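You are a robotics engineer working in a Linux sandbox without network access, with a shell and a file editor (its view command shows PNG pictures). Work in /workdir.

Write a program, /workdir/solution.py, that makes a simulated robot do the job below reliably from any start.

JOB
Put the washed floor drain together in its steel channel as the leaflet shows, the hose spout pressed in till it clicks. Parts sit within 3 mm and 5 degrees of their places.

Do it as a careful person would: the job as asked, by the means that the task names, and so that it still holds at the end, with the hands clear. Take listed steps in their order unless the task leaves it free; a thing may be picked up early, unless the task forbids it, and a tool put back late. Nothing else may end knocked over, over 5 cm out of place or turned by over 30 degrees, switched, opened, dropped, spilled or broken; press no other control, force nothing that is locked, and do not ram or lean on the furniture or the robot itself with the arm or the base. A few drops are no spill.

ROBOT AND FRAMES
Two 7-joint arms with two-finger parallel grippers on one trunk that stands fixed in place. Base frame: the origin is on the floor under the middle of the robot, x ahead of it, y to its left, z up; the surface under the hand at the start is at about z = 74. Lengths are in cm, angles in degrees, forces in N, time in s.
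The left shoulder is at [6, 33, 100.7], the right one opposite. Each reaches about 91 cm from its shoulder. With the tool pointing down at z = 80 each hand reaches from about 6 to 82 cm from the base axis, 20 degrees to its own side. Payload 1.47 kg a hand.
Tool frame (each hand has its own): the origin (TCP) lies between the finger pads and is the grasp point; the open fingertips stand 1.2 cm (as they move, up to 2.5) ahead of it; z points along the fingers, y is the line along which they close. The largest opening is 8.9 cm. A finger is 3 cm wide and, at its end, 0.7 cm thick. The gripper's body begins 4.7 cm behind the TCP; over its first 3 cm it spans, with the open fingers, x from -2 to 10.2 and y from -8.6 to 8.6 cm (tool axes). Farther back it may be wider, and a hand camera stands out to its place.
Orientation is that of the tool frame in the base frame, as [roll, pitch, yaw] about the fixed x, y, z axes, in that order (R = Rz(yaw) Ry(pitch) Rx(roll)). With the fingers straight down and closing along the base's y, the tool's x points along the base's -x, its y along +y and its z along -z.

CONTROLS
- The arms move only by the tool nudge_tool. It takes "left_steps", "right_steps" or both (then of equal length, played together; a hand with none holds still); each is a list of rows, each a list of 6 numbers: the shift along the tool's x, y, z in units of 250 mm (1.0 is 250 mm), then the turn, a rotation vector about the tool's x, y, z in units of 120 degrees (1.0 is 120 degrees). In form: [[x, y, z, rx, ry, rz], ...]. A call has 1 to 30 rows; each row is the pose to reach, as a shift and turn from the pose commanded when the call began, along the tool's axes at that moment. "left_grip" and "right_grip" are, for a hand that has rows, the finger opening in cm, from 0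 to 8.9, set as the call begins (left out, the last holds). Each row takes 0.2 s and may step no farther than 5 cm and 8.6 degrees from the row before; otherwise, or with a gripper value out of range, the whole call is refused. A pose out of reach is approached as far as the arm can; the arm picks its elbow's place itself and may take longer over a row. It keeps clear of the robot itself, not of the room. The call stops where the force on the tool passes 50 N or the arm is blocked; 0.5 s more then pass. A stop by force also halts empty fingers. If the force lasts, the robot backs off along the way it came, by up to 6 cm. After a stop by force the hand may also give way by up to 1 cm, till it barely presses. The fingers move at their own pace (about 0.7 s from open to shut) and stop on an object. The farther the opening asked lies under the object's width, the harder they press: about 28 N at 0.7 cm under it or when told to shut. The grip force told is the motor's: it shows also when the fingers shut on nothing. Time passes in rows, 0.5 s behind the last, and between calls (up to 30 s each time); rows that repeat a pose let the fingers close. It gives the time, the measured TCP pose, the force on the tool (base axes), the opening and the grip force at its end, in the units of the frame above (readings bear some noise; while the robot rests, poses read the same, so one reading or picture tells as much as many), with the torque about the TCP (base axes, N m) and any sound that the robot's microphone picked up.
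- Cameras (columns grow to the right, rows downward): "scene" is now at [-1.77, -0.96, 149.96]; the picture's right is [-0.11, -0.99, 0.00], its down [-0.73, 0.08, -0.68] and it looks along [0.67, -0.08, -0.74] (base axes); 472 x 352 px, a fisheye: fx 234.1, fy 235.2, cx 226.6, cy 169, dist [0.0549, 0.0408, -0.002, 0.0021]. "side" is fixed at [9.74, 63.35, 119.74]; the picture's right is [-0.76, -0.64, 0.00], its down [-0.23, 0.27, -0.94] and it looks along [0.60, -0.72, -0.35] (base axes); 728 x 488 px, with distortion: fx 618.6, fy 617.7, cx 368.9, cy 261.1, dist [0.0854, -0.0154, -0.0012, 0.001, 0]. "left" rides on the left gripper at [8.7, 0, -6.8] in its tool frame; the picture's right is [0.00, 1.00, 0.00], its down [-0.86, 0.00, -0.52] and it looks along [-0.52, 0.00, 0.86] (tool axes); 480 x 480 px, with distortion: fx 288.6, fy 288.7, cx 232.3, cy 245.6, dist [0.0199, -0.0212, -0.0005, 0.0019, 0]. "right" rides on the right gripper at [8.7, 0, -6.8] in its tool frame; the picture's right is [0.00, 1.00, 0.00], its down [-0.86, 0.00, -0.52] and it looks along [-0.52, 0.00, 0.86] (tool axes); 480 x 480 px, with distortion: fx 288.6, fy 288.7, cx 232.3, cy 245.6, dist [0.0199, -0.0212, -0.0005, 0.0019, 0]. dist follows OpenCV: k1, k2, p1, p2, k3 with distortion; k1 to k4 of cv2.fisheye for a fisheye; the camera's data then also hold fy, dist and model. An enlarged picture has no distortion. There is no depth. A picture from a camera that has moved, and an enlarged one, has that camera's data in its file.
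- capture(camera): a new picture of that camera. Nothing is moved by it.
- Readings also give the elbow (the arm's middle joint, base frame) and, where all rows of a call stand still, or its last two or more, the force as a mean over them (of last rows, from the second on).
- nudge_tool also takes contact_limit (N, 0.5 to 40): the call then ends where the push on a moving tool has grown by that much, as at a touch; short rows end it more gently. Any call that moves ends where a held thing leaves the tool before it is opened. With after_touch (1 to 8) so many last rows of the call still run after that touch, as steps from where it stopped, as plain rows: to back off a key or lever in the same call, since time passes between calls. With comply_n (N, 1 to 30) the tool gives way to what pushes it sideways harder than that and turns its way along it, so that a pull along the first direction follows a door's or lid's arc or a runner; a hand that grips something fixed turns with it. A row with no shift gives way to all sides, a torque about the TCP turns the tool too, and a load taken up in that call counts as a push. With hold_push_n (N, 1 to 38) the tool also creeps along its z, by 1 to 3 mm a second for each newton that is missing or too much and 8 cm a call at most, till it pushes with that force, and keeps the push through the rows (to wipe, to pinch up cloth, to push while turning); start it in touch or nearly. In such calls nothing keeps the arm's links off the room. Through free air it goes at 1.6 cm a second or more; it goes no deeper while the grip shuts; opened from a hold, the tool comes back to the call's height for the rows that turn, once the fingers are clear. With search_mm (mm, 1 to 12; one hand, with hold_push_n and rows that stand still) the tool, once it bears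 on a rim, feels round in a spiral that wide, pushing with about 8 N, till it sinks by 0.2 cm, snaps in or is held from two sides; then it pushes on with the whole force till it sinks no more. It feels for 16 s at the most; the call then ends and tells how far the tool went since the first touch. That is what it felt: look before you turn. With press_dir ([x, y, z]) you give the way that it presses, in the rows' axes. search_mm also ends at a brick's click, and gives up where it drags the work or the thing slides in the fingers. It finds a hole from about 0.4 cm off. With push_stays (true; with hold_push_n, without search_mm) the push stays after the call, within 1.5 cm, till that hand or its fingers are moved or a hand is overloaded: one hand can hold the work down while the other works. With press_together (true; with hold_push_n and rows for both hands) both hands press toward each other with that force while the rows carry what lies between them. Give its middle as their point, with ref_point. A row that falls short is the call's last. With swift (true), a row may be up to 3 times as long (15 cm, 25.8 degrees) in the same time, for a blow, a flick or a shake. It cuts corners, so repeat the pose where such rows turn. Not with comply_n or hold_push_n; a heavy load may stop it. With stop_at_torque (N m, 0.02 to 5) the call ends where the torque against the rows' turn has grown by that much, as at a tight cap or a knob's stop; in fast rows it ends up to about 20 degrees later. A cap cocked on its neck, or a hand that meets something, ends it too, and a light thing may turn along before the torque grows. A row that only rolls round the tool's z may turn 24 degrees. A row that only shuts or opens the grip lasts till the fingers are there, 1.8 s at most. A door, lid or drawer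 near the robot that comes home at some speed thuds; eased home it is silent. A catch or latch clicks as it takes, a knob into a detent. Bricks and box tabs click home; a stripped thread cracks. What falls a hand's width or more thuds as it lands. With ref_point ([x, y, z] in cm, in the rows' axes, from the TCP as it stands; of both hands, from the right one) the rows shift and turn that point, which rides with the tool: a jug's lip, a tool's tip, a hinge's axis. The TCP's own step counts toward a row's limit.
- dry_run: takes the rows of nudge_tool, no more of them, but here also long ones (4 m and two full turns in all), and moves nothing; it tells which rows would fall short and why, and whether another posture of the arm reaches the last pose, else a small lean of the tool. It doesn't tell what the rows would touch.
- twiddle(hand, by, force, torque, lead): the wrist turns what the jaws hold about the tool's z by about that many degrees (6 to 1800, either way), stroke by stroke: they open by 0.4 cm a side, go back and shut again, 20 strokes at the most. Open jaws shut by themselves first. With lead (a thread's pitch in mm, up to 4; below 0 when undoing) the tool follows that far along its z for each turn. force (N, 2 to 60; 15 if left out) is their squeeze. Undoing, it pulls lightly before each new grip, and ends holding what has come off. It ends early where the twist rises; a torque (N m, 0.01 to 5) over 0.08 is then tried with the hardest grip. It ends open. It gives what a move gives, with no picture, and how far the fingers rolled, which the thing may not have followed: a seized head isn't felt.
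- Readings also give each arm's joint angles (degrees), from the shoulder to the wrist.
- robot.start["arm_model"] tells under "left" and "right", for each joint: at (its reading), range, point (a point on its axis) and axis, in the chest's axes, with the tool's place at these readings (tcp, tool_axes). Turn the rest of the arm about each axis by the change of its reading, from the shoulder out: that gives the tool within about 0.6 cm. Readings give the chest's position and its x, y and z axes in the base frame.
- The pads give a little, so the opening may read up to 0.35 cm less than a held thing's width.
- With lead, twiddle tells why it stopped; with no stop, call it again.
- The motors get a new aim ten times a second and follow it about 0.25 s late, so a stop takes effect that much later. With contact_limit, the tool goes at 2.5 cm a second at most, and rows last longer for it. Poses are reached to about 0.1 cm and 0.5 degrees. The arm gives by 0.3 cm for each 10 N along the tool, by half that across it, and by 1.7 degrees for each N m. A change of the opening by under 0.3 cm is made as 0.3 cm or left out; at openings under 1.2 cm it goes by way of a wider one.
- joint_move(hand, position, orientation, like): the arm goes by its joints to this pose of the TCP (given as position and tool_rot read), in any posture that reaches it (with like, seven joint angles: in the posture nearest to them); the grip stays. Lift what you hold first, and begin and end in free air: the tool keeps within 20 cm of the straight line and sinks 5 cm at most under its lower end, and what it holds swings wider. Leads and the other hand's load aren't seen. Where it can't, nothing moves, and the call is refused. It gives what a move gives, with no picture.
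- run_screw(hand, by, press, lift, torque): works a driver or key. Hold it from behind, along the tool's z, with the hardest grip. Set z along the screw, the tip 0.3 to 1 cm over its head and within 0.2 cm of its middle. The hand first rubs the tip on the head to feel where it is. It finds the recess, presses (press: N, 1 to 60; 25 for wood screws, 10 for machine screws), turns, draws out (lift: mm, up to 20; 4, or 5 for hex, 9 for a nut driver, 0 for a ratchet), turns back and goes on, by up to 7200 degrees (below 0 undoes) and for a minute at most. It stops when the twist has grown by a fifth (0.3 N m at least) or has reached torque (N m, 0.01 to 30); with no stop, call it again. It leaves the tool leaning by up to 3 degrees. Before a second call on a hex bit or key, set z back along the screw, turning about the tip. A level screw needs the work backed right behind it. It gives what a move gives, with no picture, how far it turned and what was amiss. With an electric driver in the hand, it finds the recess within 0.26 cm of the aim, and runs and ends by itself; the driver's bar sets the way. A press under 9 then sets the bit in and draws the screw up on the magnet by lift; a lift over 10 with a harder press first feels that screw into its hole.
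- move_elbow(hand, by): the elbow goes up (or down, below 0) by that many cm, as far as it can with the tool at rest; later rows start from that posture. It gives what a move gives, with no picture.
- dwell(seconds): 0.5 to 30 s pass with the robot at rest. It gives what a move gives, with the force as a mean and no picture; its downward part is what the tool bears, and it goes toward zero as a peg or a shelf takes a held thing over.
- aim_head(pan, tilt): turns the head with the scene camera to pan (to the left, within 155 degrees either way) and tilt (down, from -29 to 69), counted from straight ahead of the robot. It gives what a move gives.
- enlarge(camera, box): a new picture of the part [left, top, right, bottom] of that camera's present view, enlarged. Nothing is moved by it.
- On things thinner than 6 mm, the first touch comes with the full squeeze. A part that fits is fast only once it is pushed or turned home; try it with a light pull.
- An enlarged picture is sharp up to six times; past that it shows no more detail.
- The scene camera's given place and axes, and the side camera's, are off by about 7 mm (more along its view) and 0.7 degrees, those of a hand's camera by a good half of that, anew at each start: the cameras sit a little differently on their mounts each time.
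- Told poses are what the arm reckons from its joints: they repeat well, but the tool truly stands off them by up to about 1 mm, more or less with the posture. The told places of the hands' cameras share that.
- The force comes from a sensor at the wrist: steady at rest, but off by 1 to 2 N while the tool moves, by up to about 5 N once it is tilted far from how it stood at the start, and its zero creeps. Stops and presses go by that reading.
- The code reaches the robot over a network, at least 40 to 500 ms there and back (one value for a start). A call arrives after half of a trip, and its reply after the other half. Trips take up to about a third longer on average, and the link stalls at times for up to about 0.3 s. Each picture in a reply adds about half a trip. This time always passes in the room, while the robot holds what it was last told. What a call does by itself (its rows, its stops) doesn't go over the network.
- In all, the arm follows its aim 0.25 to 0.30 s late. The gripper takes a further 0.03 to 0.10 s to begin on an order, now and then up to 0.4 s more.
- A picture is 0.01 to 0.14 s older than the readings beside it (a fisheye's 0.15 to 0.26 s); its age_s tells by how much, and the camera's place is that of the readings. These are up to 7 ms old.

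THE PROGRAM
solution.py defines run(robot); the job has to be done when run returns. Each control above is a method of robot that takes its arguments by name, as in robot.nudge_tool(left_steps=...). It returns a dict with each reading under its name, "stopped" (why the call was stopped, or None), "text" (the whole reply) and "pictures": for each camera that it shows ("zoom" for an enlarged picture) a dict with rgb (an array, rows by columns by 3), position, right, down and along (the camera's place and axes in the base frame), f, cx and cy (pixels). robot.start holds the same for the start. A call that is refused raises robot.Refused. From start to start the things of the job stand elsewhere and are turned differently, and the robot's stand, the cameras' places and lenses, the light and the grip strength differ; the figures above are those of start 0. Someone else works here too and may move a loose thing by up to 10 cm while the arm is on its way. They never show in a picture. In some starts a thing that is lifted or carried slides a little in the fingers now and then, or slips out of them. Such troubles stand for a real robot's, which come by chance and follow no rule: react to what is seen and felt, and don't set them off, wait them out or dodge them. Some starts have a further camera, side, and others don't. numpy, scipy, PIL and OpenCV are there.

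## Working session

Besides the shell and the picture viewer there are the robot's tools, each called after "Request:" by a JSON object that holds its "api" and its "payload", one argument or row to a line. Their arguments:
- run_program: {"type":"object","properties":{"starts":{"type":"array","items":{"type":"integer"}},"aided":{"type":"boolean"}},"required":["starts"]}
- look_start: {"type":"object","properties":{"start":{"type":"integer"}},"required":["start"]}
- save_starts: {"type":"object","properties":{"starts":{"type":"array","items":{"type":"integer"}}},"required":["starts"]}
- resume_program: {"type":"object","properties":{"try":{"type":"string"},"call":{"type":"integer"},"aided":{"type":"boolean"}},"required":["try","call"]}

Start 0 reads:
clock: 0.0
left_position: [37.66, 10.77, 106.66]
left_tool_rot: [-180.0, 0.0, -179.9]
left_contact_force: [0.0, 0.0, 0.0]
left_moment: [0.0, 0.0, 0.0]
left_width: 8.88
left_grip_force: 0.0
left_joint angles: [63.9, -19.9, -24.0, 118.6, -8.1, 79.8, -137.3]
left_elbow: [5.5, 38.79, 129.9]
right_position: [42.34, -18.72, 105.38]
right_tool_rot: [-180.0, 0.0, -180.0]
right_contact_force: [0.0, 0.0, 0.0]
right_moment: [0.0, 0.0, 0.0]
right_width: 8.88
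right_grip_force: 0.0
right_joint angles: [83.4, -29.5, -49.0, 119.3, -22.1, 81.7, -138.3]
right_elbow: [8.6, -44.81, 127.91]
chest position: [0.01, 0.01, 100.69]
chest axes: [[1.0, 0.0004, 0.0], [-0.0004, 1.0, 0.0], [0.0, 0.0, 1.0]]
head pan, tilt: [-6.5, 47.5]
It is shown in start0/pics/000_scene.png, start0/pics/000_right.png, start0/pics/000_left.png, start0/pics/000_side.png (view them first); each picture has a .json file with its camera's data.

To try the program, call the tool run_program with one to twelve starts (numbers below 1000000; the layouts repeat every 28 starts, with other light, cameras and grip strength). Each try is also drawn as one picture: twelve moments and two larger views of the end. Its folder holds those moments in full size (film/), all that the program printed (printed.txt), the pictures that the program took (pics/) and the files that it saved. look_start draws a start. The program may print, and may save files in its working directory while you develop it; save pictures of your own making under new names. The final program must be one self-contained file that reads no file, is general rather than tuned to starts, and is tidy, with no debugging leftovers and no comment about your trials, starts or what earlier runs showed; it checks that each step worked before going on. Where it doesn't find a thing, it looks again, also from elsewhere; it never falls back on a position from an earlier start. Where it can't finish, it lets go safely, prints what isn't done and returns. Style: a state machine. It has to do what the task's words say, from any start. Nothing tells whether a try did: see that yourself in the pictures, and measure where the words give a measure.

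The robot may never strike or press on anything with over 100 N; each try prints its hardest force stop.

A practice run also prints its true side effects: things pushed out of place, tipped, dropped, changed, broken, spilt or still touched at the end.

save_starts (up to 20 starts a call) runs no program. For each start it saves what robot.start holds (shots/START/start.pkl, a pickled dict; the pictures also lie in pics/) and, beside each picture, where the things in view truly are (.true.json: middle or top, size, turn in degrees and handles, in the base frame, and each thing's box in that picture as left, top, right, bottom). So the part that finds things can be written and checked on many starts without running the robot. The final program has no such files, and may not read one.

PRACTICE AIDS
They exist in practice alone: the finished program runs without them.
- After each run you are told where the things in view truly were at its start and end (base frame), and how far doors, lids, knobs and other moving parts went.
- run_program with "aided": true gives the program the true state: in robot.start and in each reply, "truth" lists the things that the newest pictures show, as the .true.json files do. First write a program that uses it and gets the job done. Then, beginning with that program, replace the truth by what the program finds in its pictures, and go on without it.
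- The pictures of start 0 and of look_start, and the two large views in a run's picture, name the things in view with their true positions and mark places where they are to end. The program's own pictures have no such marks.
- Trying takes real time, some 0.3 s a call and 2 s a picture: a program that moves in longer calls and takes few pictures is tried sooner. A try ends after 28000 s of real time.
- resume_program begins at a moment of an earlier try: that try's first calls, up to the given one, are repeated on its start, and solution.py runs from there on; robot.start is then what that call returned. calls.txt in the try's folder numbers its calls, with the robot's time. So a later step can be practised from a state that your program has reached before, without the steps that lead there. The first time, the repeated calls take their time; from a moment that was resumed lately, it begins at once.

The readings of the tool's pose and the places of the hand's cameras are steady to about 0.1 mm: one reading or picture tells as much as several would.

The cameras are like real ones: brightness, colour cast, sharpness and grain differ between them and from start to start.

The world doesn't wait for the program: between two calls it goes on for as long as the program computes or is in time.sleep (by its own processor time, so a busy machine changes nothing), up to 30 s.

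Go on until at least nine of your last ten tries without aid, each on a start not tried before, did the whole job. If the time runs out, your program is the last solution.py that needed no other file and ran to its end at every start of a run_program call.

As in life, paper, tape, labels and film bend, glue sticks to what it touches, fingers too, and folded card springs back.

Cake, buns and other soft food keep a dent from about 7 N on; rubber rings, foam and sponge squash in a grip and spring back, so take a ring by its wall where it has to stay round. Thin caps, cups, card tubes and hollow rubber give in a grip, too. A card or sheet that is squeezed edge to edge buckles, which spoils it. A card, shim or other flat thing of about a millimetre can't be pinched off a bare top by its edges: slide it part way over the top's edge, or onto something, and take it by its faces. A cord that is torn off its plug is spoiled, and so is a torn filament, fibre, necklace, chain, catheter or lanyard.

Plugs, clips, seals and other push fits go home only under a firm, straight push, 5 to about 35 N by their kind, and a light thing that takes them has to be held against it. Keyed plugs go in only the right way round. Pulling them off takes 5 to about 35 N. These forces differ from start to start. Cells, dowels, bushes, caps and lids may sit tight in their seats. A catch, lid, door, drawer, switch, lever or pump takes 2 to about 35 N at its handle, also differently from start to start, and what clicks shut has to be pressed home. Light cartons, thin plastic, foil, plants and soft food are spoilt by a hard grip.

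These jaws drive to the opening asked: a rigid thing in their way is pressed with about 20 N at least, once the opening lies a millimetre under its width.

```bash
cd /workdir; ls -laR . | head -60; for f in start0/pics/*.json; do echo $f; cat $f; echo; done; nproc; free -g; python3 -c "import cv2, scipy, numpy, sys; print(cv2.__version__, scipy.__version__, numpy.__version__, sys.version)"
```

```text
.:
total 16
drwxr-xr-x  4 agent agent 4096 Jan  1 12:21 .
drwxr-xr-x 22 root  root  4096 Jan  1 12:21 ..
drwxr-xr-x  2 agent agent 4096 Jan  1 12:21 pics
drwxr-xr-x  3 agent agent 4096 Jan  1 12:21 start0

./pics:
total 8
drwxr-xr-x 2 agent agent 4096 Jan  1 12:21 .
drwxr-xr-x 4 agent agent 4096 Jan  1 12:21 ..

./start0:
total 12
drwxr-xr-x 3 agent agent 4096 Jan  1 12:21 .
drwxr-xr-x 4 agent agent 4096 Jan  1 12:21 ..
drwxr-xr-x 2 agent agent 4096 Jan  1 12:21 pics

./start0/pics:
total 1256
drwxr-xr-x 2 agent agent   4096 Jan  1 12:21 .
drwxr-xr-x 3 agent agent   4096 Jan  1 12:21 ..
-rw-r--r-- 1 agent agent    271 Jan  1  1970 000_left.json
-rw-r--r-- 1 agent agent 253199 Jan  1  1970 000_left.png
-rw-r--r-- 1 agent agent    274 Jan  1  1970 000_right.json
-rw-r--r-- 1 agent agent 281825 Jan  1  1970 000_right.png
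-rw-r--r-- 1 agent agent    271 Jan  1  1970 000_scene.json
-rw-r--r-- 1 agent agent 224876 Jan  1  1970 000_scene.png
-rw-r--r-- 1 agent agent    274 Jan  1  1970 000_side.json
-rw-r--r-- 1 agent agent 497263 Jan  1  1970 000_side.png
start0/pics/000_left.json
{"position": [28.94, 10.8, 113.39], "right": [-0.0009, 1.0, 0.0007], "down": [0.8563, 0.0004, 0.5164], "along": [0.5164, 0.0009, -0.8563], "f": 288.6, "cx": 232.3, "cy": 245.6, "fy": 288.7, "dist": [0.0199, -0.0212, -0.0005, 0.0019, 0], "model": "radial", "age_s": 0.046}
start0/pics/000_right.json
{"position": [33.65, -18.67, 112.12], "right": [0.0007, 1.0, -0.0007], "down": [0.8562, -0.0001, 0.5167], "along": [0.5167, -0.001, -0.8562], "f": 288.6, "cx": 232.3, "cy": 245.6, "fy": 288.7, "dist": [0.0199, -0.0212, -0.0005, 0.0019, 0], "model": "radial", "age_s": 0.041}
start0/pics/000_scene.json
{"position": [-1.77, -0.96, 149.96], "right": [-0.1125, -0.9936, 0.0], "down": [-0.732, 0.0829, -0.6762], "along": [0.6719, -0.0761, -0.7367], "f": 234.1, "cx": 226.6, "cy": 169.0, "fy": 235.2, "dist": [0.0549, 0.0408, -0.002, 0.0021], "model": "fisheye", "age_s": 0.198}
start0/pics/000_side.json
{"position": [9.74, 63.35, 119.74], "right": [-0.7648, -0.6443, 0.0], "down": [-0.2255, 0.2677, -0.9367], "along": [0.6035, -0.7164, -0.3501], "f": 618.6, "cx": 368.9, "cy": 261.1, "fy": 617.7, "dist": [0.0854, -0.0154, -0.0012, 0.001, 0], "model": "radial", "age_s": 0.023}
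2
               total        used        free      shared  buff/cache   available
Mem:               3           0           3           0           0           3
Swap:              0           0           0
4.12.0 1.16.1 2.3.5 3.13.15 (main, Aug  5 2026, 12:25:43) [GCC 15.3.0]
```

View /workdir/start0/pics/000_scene.png

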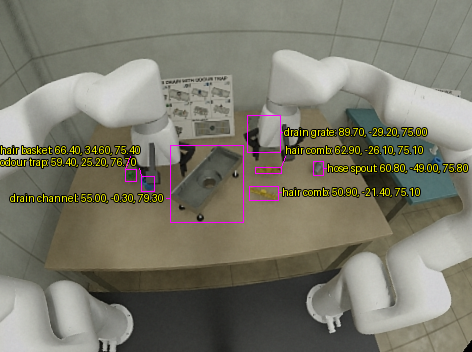

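View /workdir/start0/pics/000_right.png

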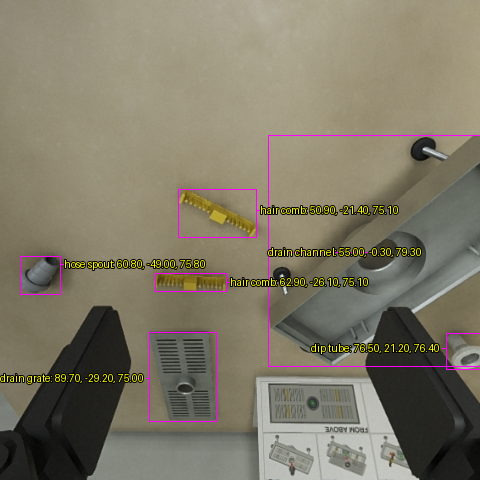

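View /workdir/start0/pics/000_left.png

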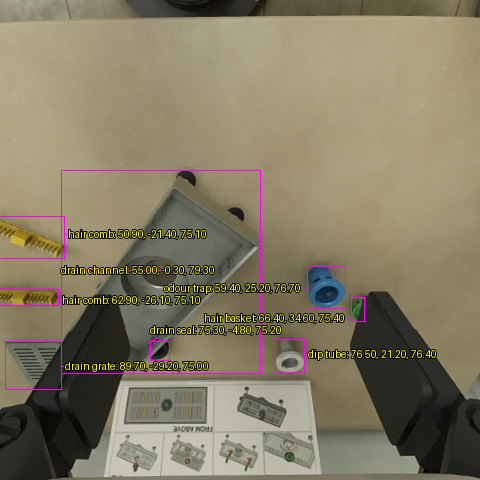

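View /workdir/start0/pics/000_side.png

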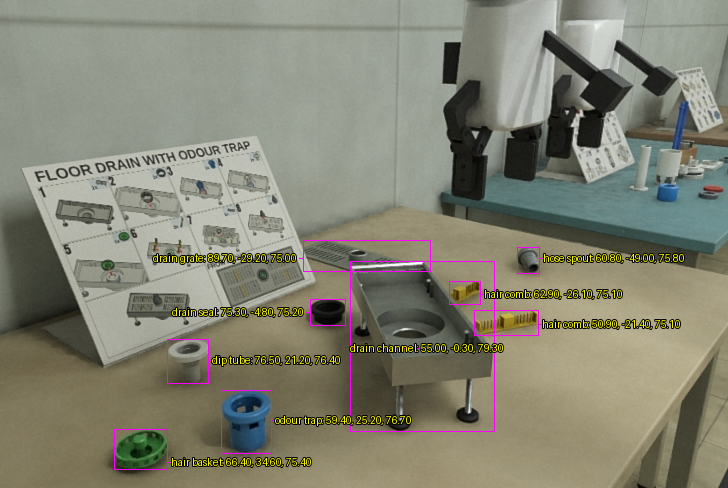

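Request:
{"api": "save_starts", "payload": {
  "starts": [0,1,2,3,4,5,6,7,8,9,10,11,12,13]
}}

```text
shots/0: start.pkl, pics/000_scene.true.json, pics/000_right.true.json, pics/000_left.true.json, pics/000_side.true.json
shots/1: start.pkl, pics/000_scene.true.json, pics/000_right.true.json, pics/000_left.true.json, pics/000_side.true.json
shots/2: start.pkl, pics/000_scene.true.json, pics/000_right.true.json, pics/000_left.true.json, pics/000_side.true.json
shots/3: start.pkl, pics/000_scene.true.json, pics/000_right.true.json, pics/000_left.true.json, pics/000_side.true.json
shots/4: start.pkl, pics/000_scene.true.json, pics/000_right.true.json, pics/000_left.true.json, pics/000_side.true.json
shots/5: start.pkl, pics/000_scene.true.json, pics/000_right.true.json, pics/000_left.true.json, pics/000_side.true.json
shots/6: start.pkl, pics/000_scene.true.json, pics/000_right.true.json, pics/000_left.true.json, pics/000_side.true.json
shots/7: start.pkl, pics/000_scene.true.json, pics/000_right.true.json, pics/000_left.true.json, pics/000_side.true.json
shots/8: start.pkl, pics/000_scene.true.json, pics/000_right.true.json, pics/000_left.true.json, pics/000_side.true.json
shots/9: start.pkl, pics/000_scene.true.json, pics/000_right.true.json, pics/000_left.true.json, pics/000_side.true.json
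shots/10: start.pkl, pics/000_scene.true.json, pics/000_right.true.json, pics/000_left.true.json, pics/000_side.true.json
shots/11: start.pkl, pics/000_scene.true.json, pics/000_right.true.json, pics/000_left.true.json, pics/000_side.true.json
shots/12: start.pkl, pics/000_scene.true.json, pics/000_right.true.json, pics/000_left.true.json, pics/000_side.true.json
shots/13: start.pkl, pics/000_scene.true.json, pics/000_right.true.json, pics/000_left.true.json, pics/000_side.true.json
```

```bash
cd /workdir; cat > solution.py <<'EOF'
import numpy as np
from PIL import Image
def run(robot):
    s = robot.start
    for k, v in s.items():
        if k != 'pictures':
            print(k, ':', v)
    print({k: {a: (b if a != 'rgb' else b.shape) for a, b in v.items()} for k, v in s['pictures'].items()})
    r = robot.enlarge(camera='side', box=[15, 125, 325, 375])
    print(r['text'])
    print({k: {a: (b if a != 'rgb' else b.shape) for a, b in v.items()} for k, v in r['pictures'].items()})
    robot.enlarge(camera='side', box=[20, 160, 160, 280])
    robot.enlarge(camera='side', box=[150, 140, 290, 260])
    robot.enlarge(camera='side', box=[50, 230, 190, 350])
    robot.enlarge(camera='side', box=[180, 200, 320, 320])
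    robot.enlarge(camera='side', box=[340, 250, 510, 440])
    robot.enlarge(camera='side', box=[100, 330, 290, 480])
    r = robot.capture(camera='left')
    print(r)
EOF
```

```text
(no output)
```

Request:
{"api": "run_program", "payload": {
  "starts": [0],
  "aided": true
}}

```text
start 0: the program ran to its end; ended at 2 s after 8 calls; force stops 0; side effects: none; picture: runs/002_start0/film.png
truly, at the start (base frame, cm): drain channel middle [55.0, -0.3, 79.3], turned 141.0 degrees; drain seal middle [75.3, -4.8, 75.2], turned -83.0 degrees; odour trap middle [59.4, 25.2, 76.7], turned -47.0 degrees; dip tube middle [76.5, 21.2, 76.4], turned 9.0 degrees; hair basket middle [66.4, 34.6, 75.4], turned -97.0 degrees; hair comb middle [50.9, -21.4, 75.1], turned -28.0 degrees; hair comb middle [62.9, -26.1, 75.1], turned -4.0 degrees; drain grate middle [89.7, -29.2, 75.0], turned 1.0 degrees; hose spout middle [60.8, -49.0, 75.8], turned 135.0 degrees
truly, at the end (base frame, cm): drain channel middle [55.0, -0.3, 79.3], turned 141.0 degrees; drain seal middle [75.3, -4.8, 75.2], turned -83.0 degrees; odour trap middle [59.4, 25.2, 76.7], turned -47.0 degrees; dip tube middle [76.5, 21.2, 76.4], turned 9.0 degrees; hair basket middle [66.4, 34.6, 75.4], turned -97.0 degrees; hair comb middle [50.9, -21.4, 75.1], turned -28.0 degrees; hair comb middle [62.9, -26.1, 75.1], turned -4.0 degrees; drain grate middle [89.7, -29.2, 75.0], turned 1.0 degrees; hose spout middle [60.8, -49.0, 75.8], turned 135.0 degrees
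'foot_top_z': [74.0, 84.7]}, {'name': 'drain seal', 'centre': [75.3, -4.8, 75.2], 'size': [5.8, 5.8, 2.4], 'yaw': -83.0, 'tilt': 0, 'foot_top_z': [74.0, 76.4]}, {'name': 'odour trap', 'centre': [59.4, 25.2, 76.7], 'size': [5.4, 5.4, 5.3], 'yaw': -47.0, 'tilt': 0, 'foot_top_z': [74.0, 79.3]}, {'name': 'dip tube', 'centre': [76.5, 21.2, 76.4], 'size': [5.2, 5.2, 4.8], 'yaw': 9.0, 'tilt': 0, 'foot_top_z': [74.0, 78.8]}, {'name': 'hair basket', 'centre': [66.4, 34.6, 75.4], 'size': [5.4, 5.4, 2.7], 'yaw': -97.0, 'tilt': 0, 'foot_top_z': [74.0, 76.7]}, {'name': 'hair comb', 'centre': [50.9, -21.4, 75.1], 'size': [1.4, 11.1, 2.3], 'yaw': -28.0, 'tilt': 0, 'foot_top_z': [74.0, 76.3]}, {'name': 'hair comb', 'centre': [62.9, -26.1, 75.1], 'size': [1.4, 11.1, 2.3], 'yaw': -4.0, 'tilt': 0, 'foot_top_z': [74.0, 76.3]}, {'name': 'drain grate', 'centre': [89.7, -29.2, 75.0], 'size': [29.0, 11.0, 2.0], 'yaw': 1.0, 'tilt': 0, 'foot_top_z': [74.0, 76.0]}, {'name': 'hose spout', 'centre': [60.8, -49.0, 75.8], 'size': [4.2, 4.2, 5.7], 'yaw': 135.0, 'tilt': 104, 'foot_top_z': [73.1, 78.5]}], 'pictures': {'left': {'position': array([ 28.95,  10.79, 113.39]), 'right': array([-5.e-04,  1.e+00,  7.e-04]), 'down': array([8.564e-01, 1.000e-04, 5.164e-01]), 'along': array([ 5.164e-01,  7.000e-04, -8.564e-01]), 'f': 288.6, 'cx': 232.3, 'cy': 245.6, 'fy': 288.7, 'dist': array([ 0.0199, -0.0212, -0.0005,  0.0019,  0.    ]), 'model': 'radial', 'age_s': 0.032, 'rgb': array([[[168, 164, 142],
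        [168, 165, 143],
        [171, 167, 146],
        ...,
        [ 84,  79,  61],
        [ 76,  71,  55],
        [ 64,  61,  48]],

       [[166, 162, 140],
        [167, 163, 141],
        [168, 164, 143],
        ...,
        [ 82,  78,  59],
        [ 72,  68,  52],
        [ 63,  60,  47]],

       [[165, 161, 139],
        [165, 160, 139],
        [165, 161, 140],
        ...,
        [ 79,  75,  56],
        [ 69,  66,  50],
        [ 65,  62,  49]],

       ...,

       [[ 47,  47,  44],
        [ 47,  49,  44],
        [ 47,  49,  44],
        ...,
        [ 51,  48,  37],
        [ 44,  41,  31],
        [ 36,  34,  24]],

       [[ 49,  49,  45],
        [ 48,  48,  44],
        [ 47,  47,  43],
        ...,
        [139, 135, 119],
        [130, 127, 111],
        [ 91,  88,  73]],

       [[ 48,  49,  45],
        [ 48,  49,  44],
        [ 47,  47,  43],
        ...,
        [146, 141, 122],
        [148, 143, 124],
        [149, 145, 126]]], shape=(480, 480, 3), dtype=uint8)}}}
```

```bash
cd /workdir; ls -R runs | head -50; cut -c1-3000 runs/002_start0/printed.txt | head -40; cat runs/002_start0/calls.txt; cat shots/0/pics/000_side.true.json
```

```text
runs:
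002_start0

runs/002_start0:
calls.txt
film
film.png
pics
printed.txt
solution.py

runs/002_start0/film:
00_0s.png
01_0s.png
02_0s.png
03_0s.png
04_0s.png
05_0s.png
06_2s.png
07_2s.png
08_2s.png
09_2s.png
10_2s.png
11_2s.png

runs/002_start0/pics:
000_left.json
000_left.png
000_right.json
000_right.png
000_scene.json
000_scene.png
000_side.json
000_side.png
001_zoom.json
001_zoom.png
002_zoom.json
002_zoom.png
003_zoom.json
003_zoom.png
004_zoom.json
004_zoom.png
005_zoom.json
005_zoom.png
006_zoom.json
006_zoom.png
007_zoom.json
007_zoom.png
008_left.json
008_left.png
stopped : None
text : clock: 0.0
left_position: [37.66, 10.77, 106.66]
left_tool_rot: [-180.0, 0.0, -179.9]
left_contact_force: [0.0, 0.0, 0.0]
left_moment: [0.0, 0.0, 0.0]
left_width: 8.88
left_grip_force: 0.0
left_joint angles: [63.9, -19.9, -24.0, 118.6, -8.1, 79.8, -137.3]
left_elbow: [5.5, 38.79, 129.9]
right_position: [42.34, -18.72, 105.38]
right_tool_rot: [-180.0, 0.0, -180.0]
right_contact_force: [0.0, 0.0, 0.0]
right_moment: [0.0, 0.0, 0.0]
right_width: 8.88
right_grip_force: 0.0
right_joint angles: [83.4, -29.5, -49.0, 119.3, -22.1, 81.7, -138.3]
right_elbow: [8.6, -44.81, 127.91]
chest position: [0.01, 0.01, 100.69]
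chest axes: [[1.0, 0.0004, 0.0], [-0.0004, 1.0, 0.0], [0.0, 0.0, 1.0]]
head pan, tilt: [-6.5, 47.5]
clock : 0.0
left_position : [37.66, 10.77, 106.66]
left_tool_rot : [-180.0, 0.0, -179.9]
left_contact_force : [0.0, 0.0, 0.0]
left_moment : [0.0, 0.0, 0.0]
left_width : 8.88
left_grip_force : 0.0
left_joint angles : [63.9, -19.9, -24.0, 118.6, -8.1, 79.8, -137.3]
left_elbow : [5.5, 38.79, 129.9]
right_position : [42.34, -18.72, 105.38]
right_tool_rot : [-180.0, 0.0, -180.0]
right_contact_force : [0.0, 0.0, 0.0]
right_moment : [0.0, 0.0, 0.0]
right_width : 8.88
right_grip_force : 0.0
right_joint angles : [83.4, -29.5, -49.0, 119.3, -22.1, 81.7, -138.3]
right_elbow : [8.6, -44.81, 127.91]
chest position : [0.01, 0.01, 100.69]
chest axes : [[1.0, 0.0004, 0.0], [-0.0004, 1.0, 0.0], [0.0, 0.0, 1.0]]
1 0.1 s enlarge
2 0.3 s enlarge
3 0.5 s enlarge
4 0.7 s enlarge
5 0.9 s enlarge
6 1.1 s enlarge
7 1.3 s enlarge
8 1.5 s capture
{"time_s": 0.0, "things": [{"name": "drain channel", "centre": [55.0, -0.3, 79.3], "size": [30.0, 12.0, 10.7], "yaw": 141.0, "tilt": 0, "foot_top_z": [74.0, 84.7], "box": [350, 261, 494, 431]}, {"name": "drain seal", "centre": [75.3, -4.8, 75.2], "size": [5.8, 5.8, 2.4], "yaw": -83.0, "tilt": 0, "foot_top_z": [74.0, 76.4], "box": [310, 299, 345, 325]}, {"name": "odour trap", "centre": [59.4, 25.2, 76.7], "size": [5.4, 5.4, 5.3], "yaw": -47.0, "tilt": 0, "foot_top_z": [74.0, 79.3], "box": [221, 390, 271, 453]}, {"name": "dip tube", "centre": [76.5, 21.2, 76.4], "size": [5.2, 5.2, 4.8], "yaw": 9.0, "tilt": 0, "foot_top_z": [74.0, 78.8], "box": [167, 339, 208, 383]}, {"name": "hair basket", "centre": [66.4, 34.6, 75.4], "size": [5.4, 5.4, 2.7], "yaw": -97.0, "tilt": 0, "foot_top_z": [74.0, 76.7], "box": [114, 429, 167, 469]}, {"name": "hair comb", "centre": [50.9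, -21.4, 75.1], "size": [1.4, 11.1, 2.3], "yaw": -28.0, "tilt": 0, "foot_top_z": [74.0, 76.3], "box": [474, 310, 538, 335]}, {"name": "hair comb", "centre": [62.9, -26.1, 75.1], "size": [1.4, 11.1, 2.3], "yaw": -4.0, "tilt": 0, "foot_top_z": [74.0, 76.3], "box": [449, 281, 480, 304]}, {"name": "drain grate", "centre": [89.7, -29.2, 75.0], "size": [29.0, 11.0, 2.0], "yaw": 1.0, "tilt": 0, "foot_top_z": [74.0, 76.0], "box": [303, 240, 430, 271]}, {"name": "hose spout", "centre": [60.8, -49.0, 75.8], "size": [4.2, 4.2, 5.7], "yaw": 135.0, "tilt": 104, "foot_top_z": [73.1, 78.5], "box": [517, 247, 539, 273]}]}
```

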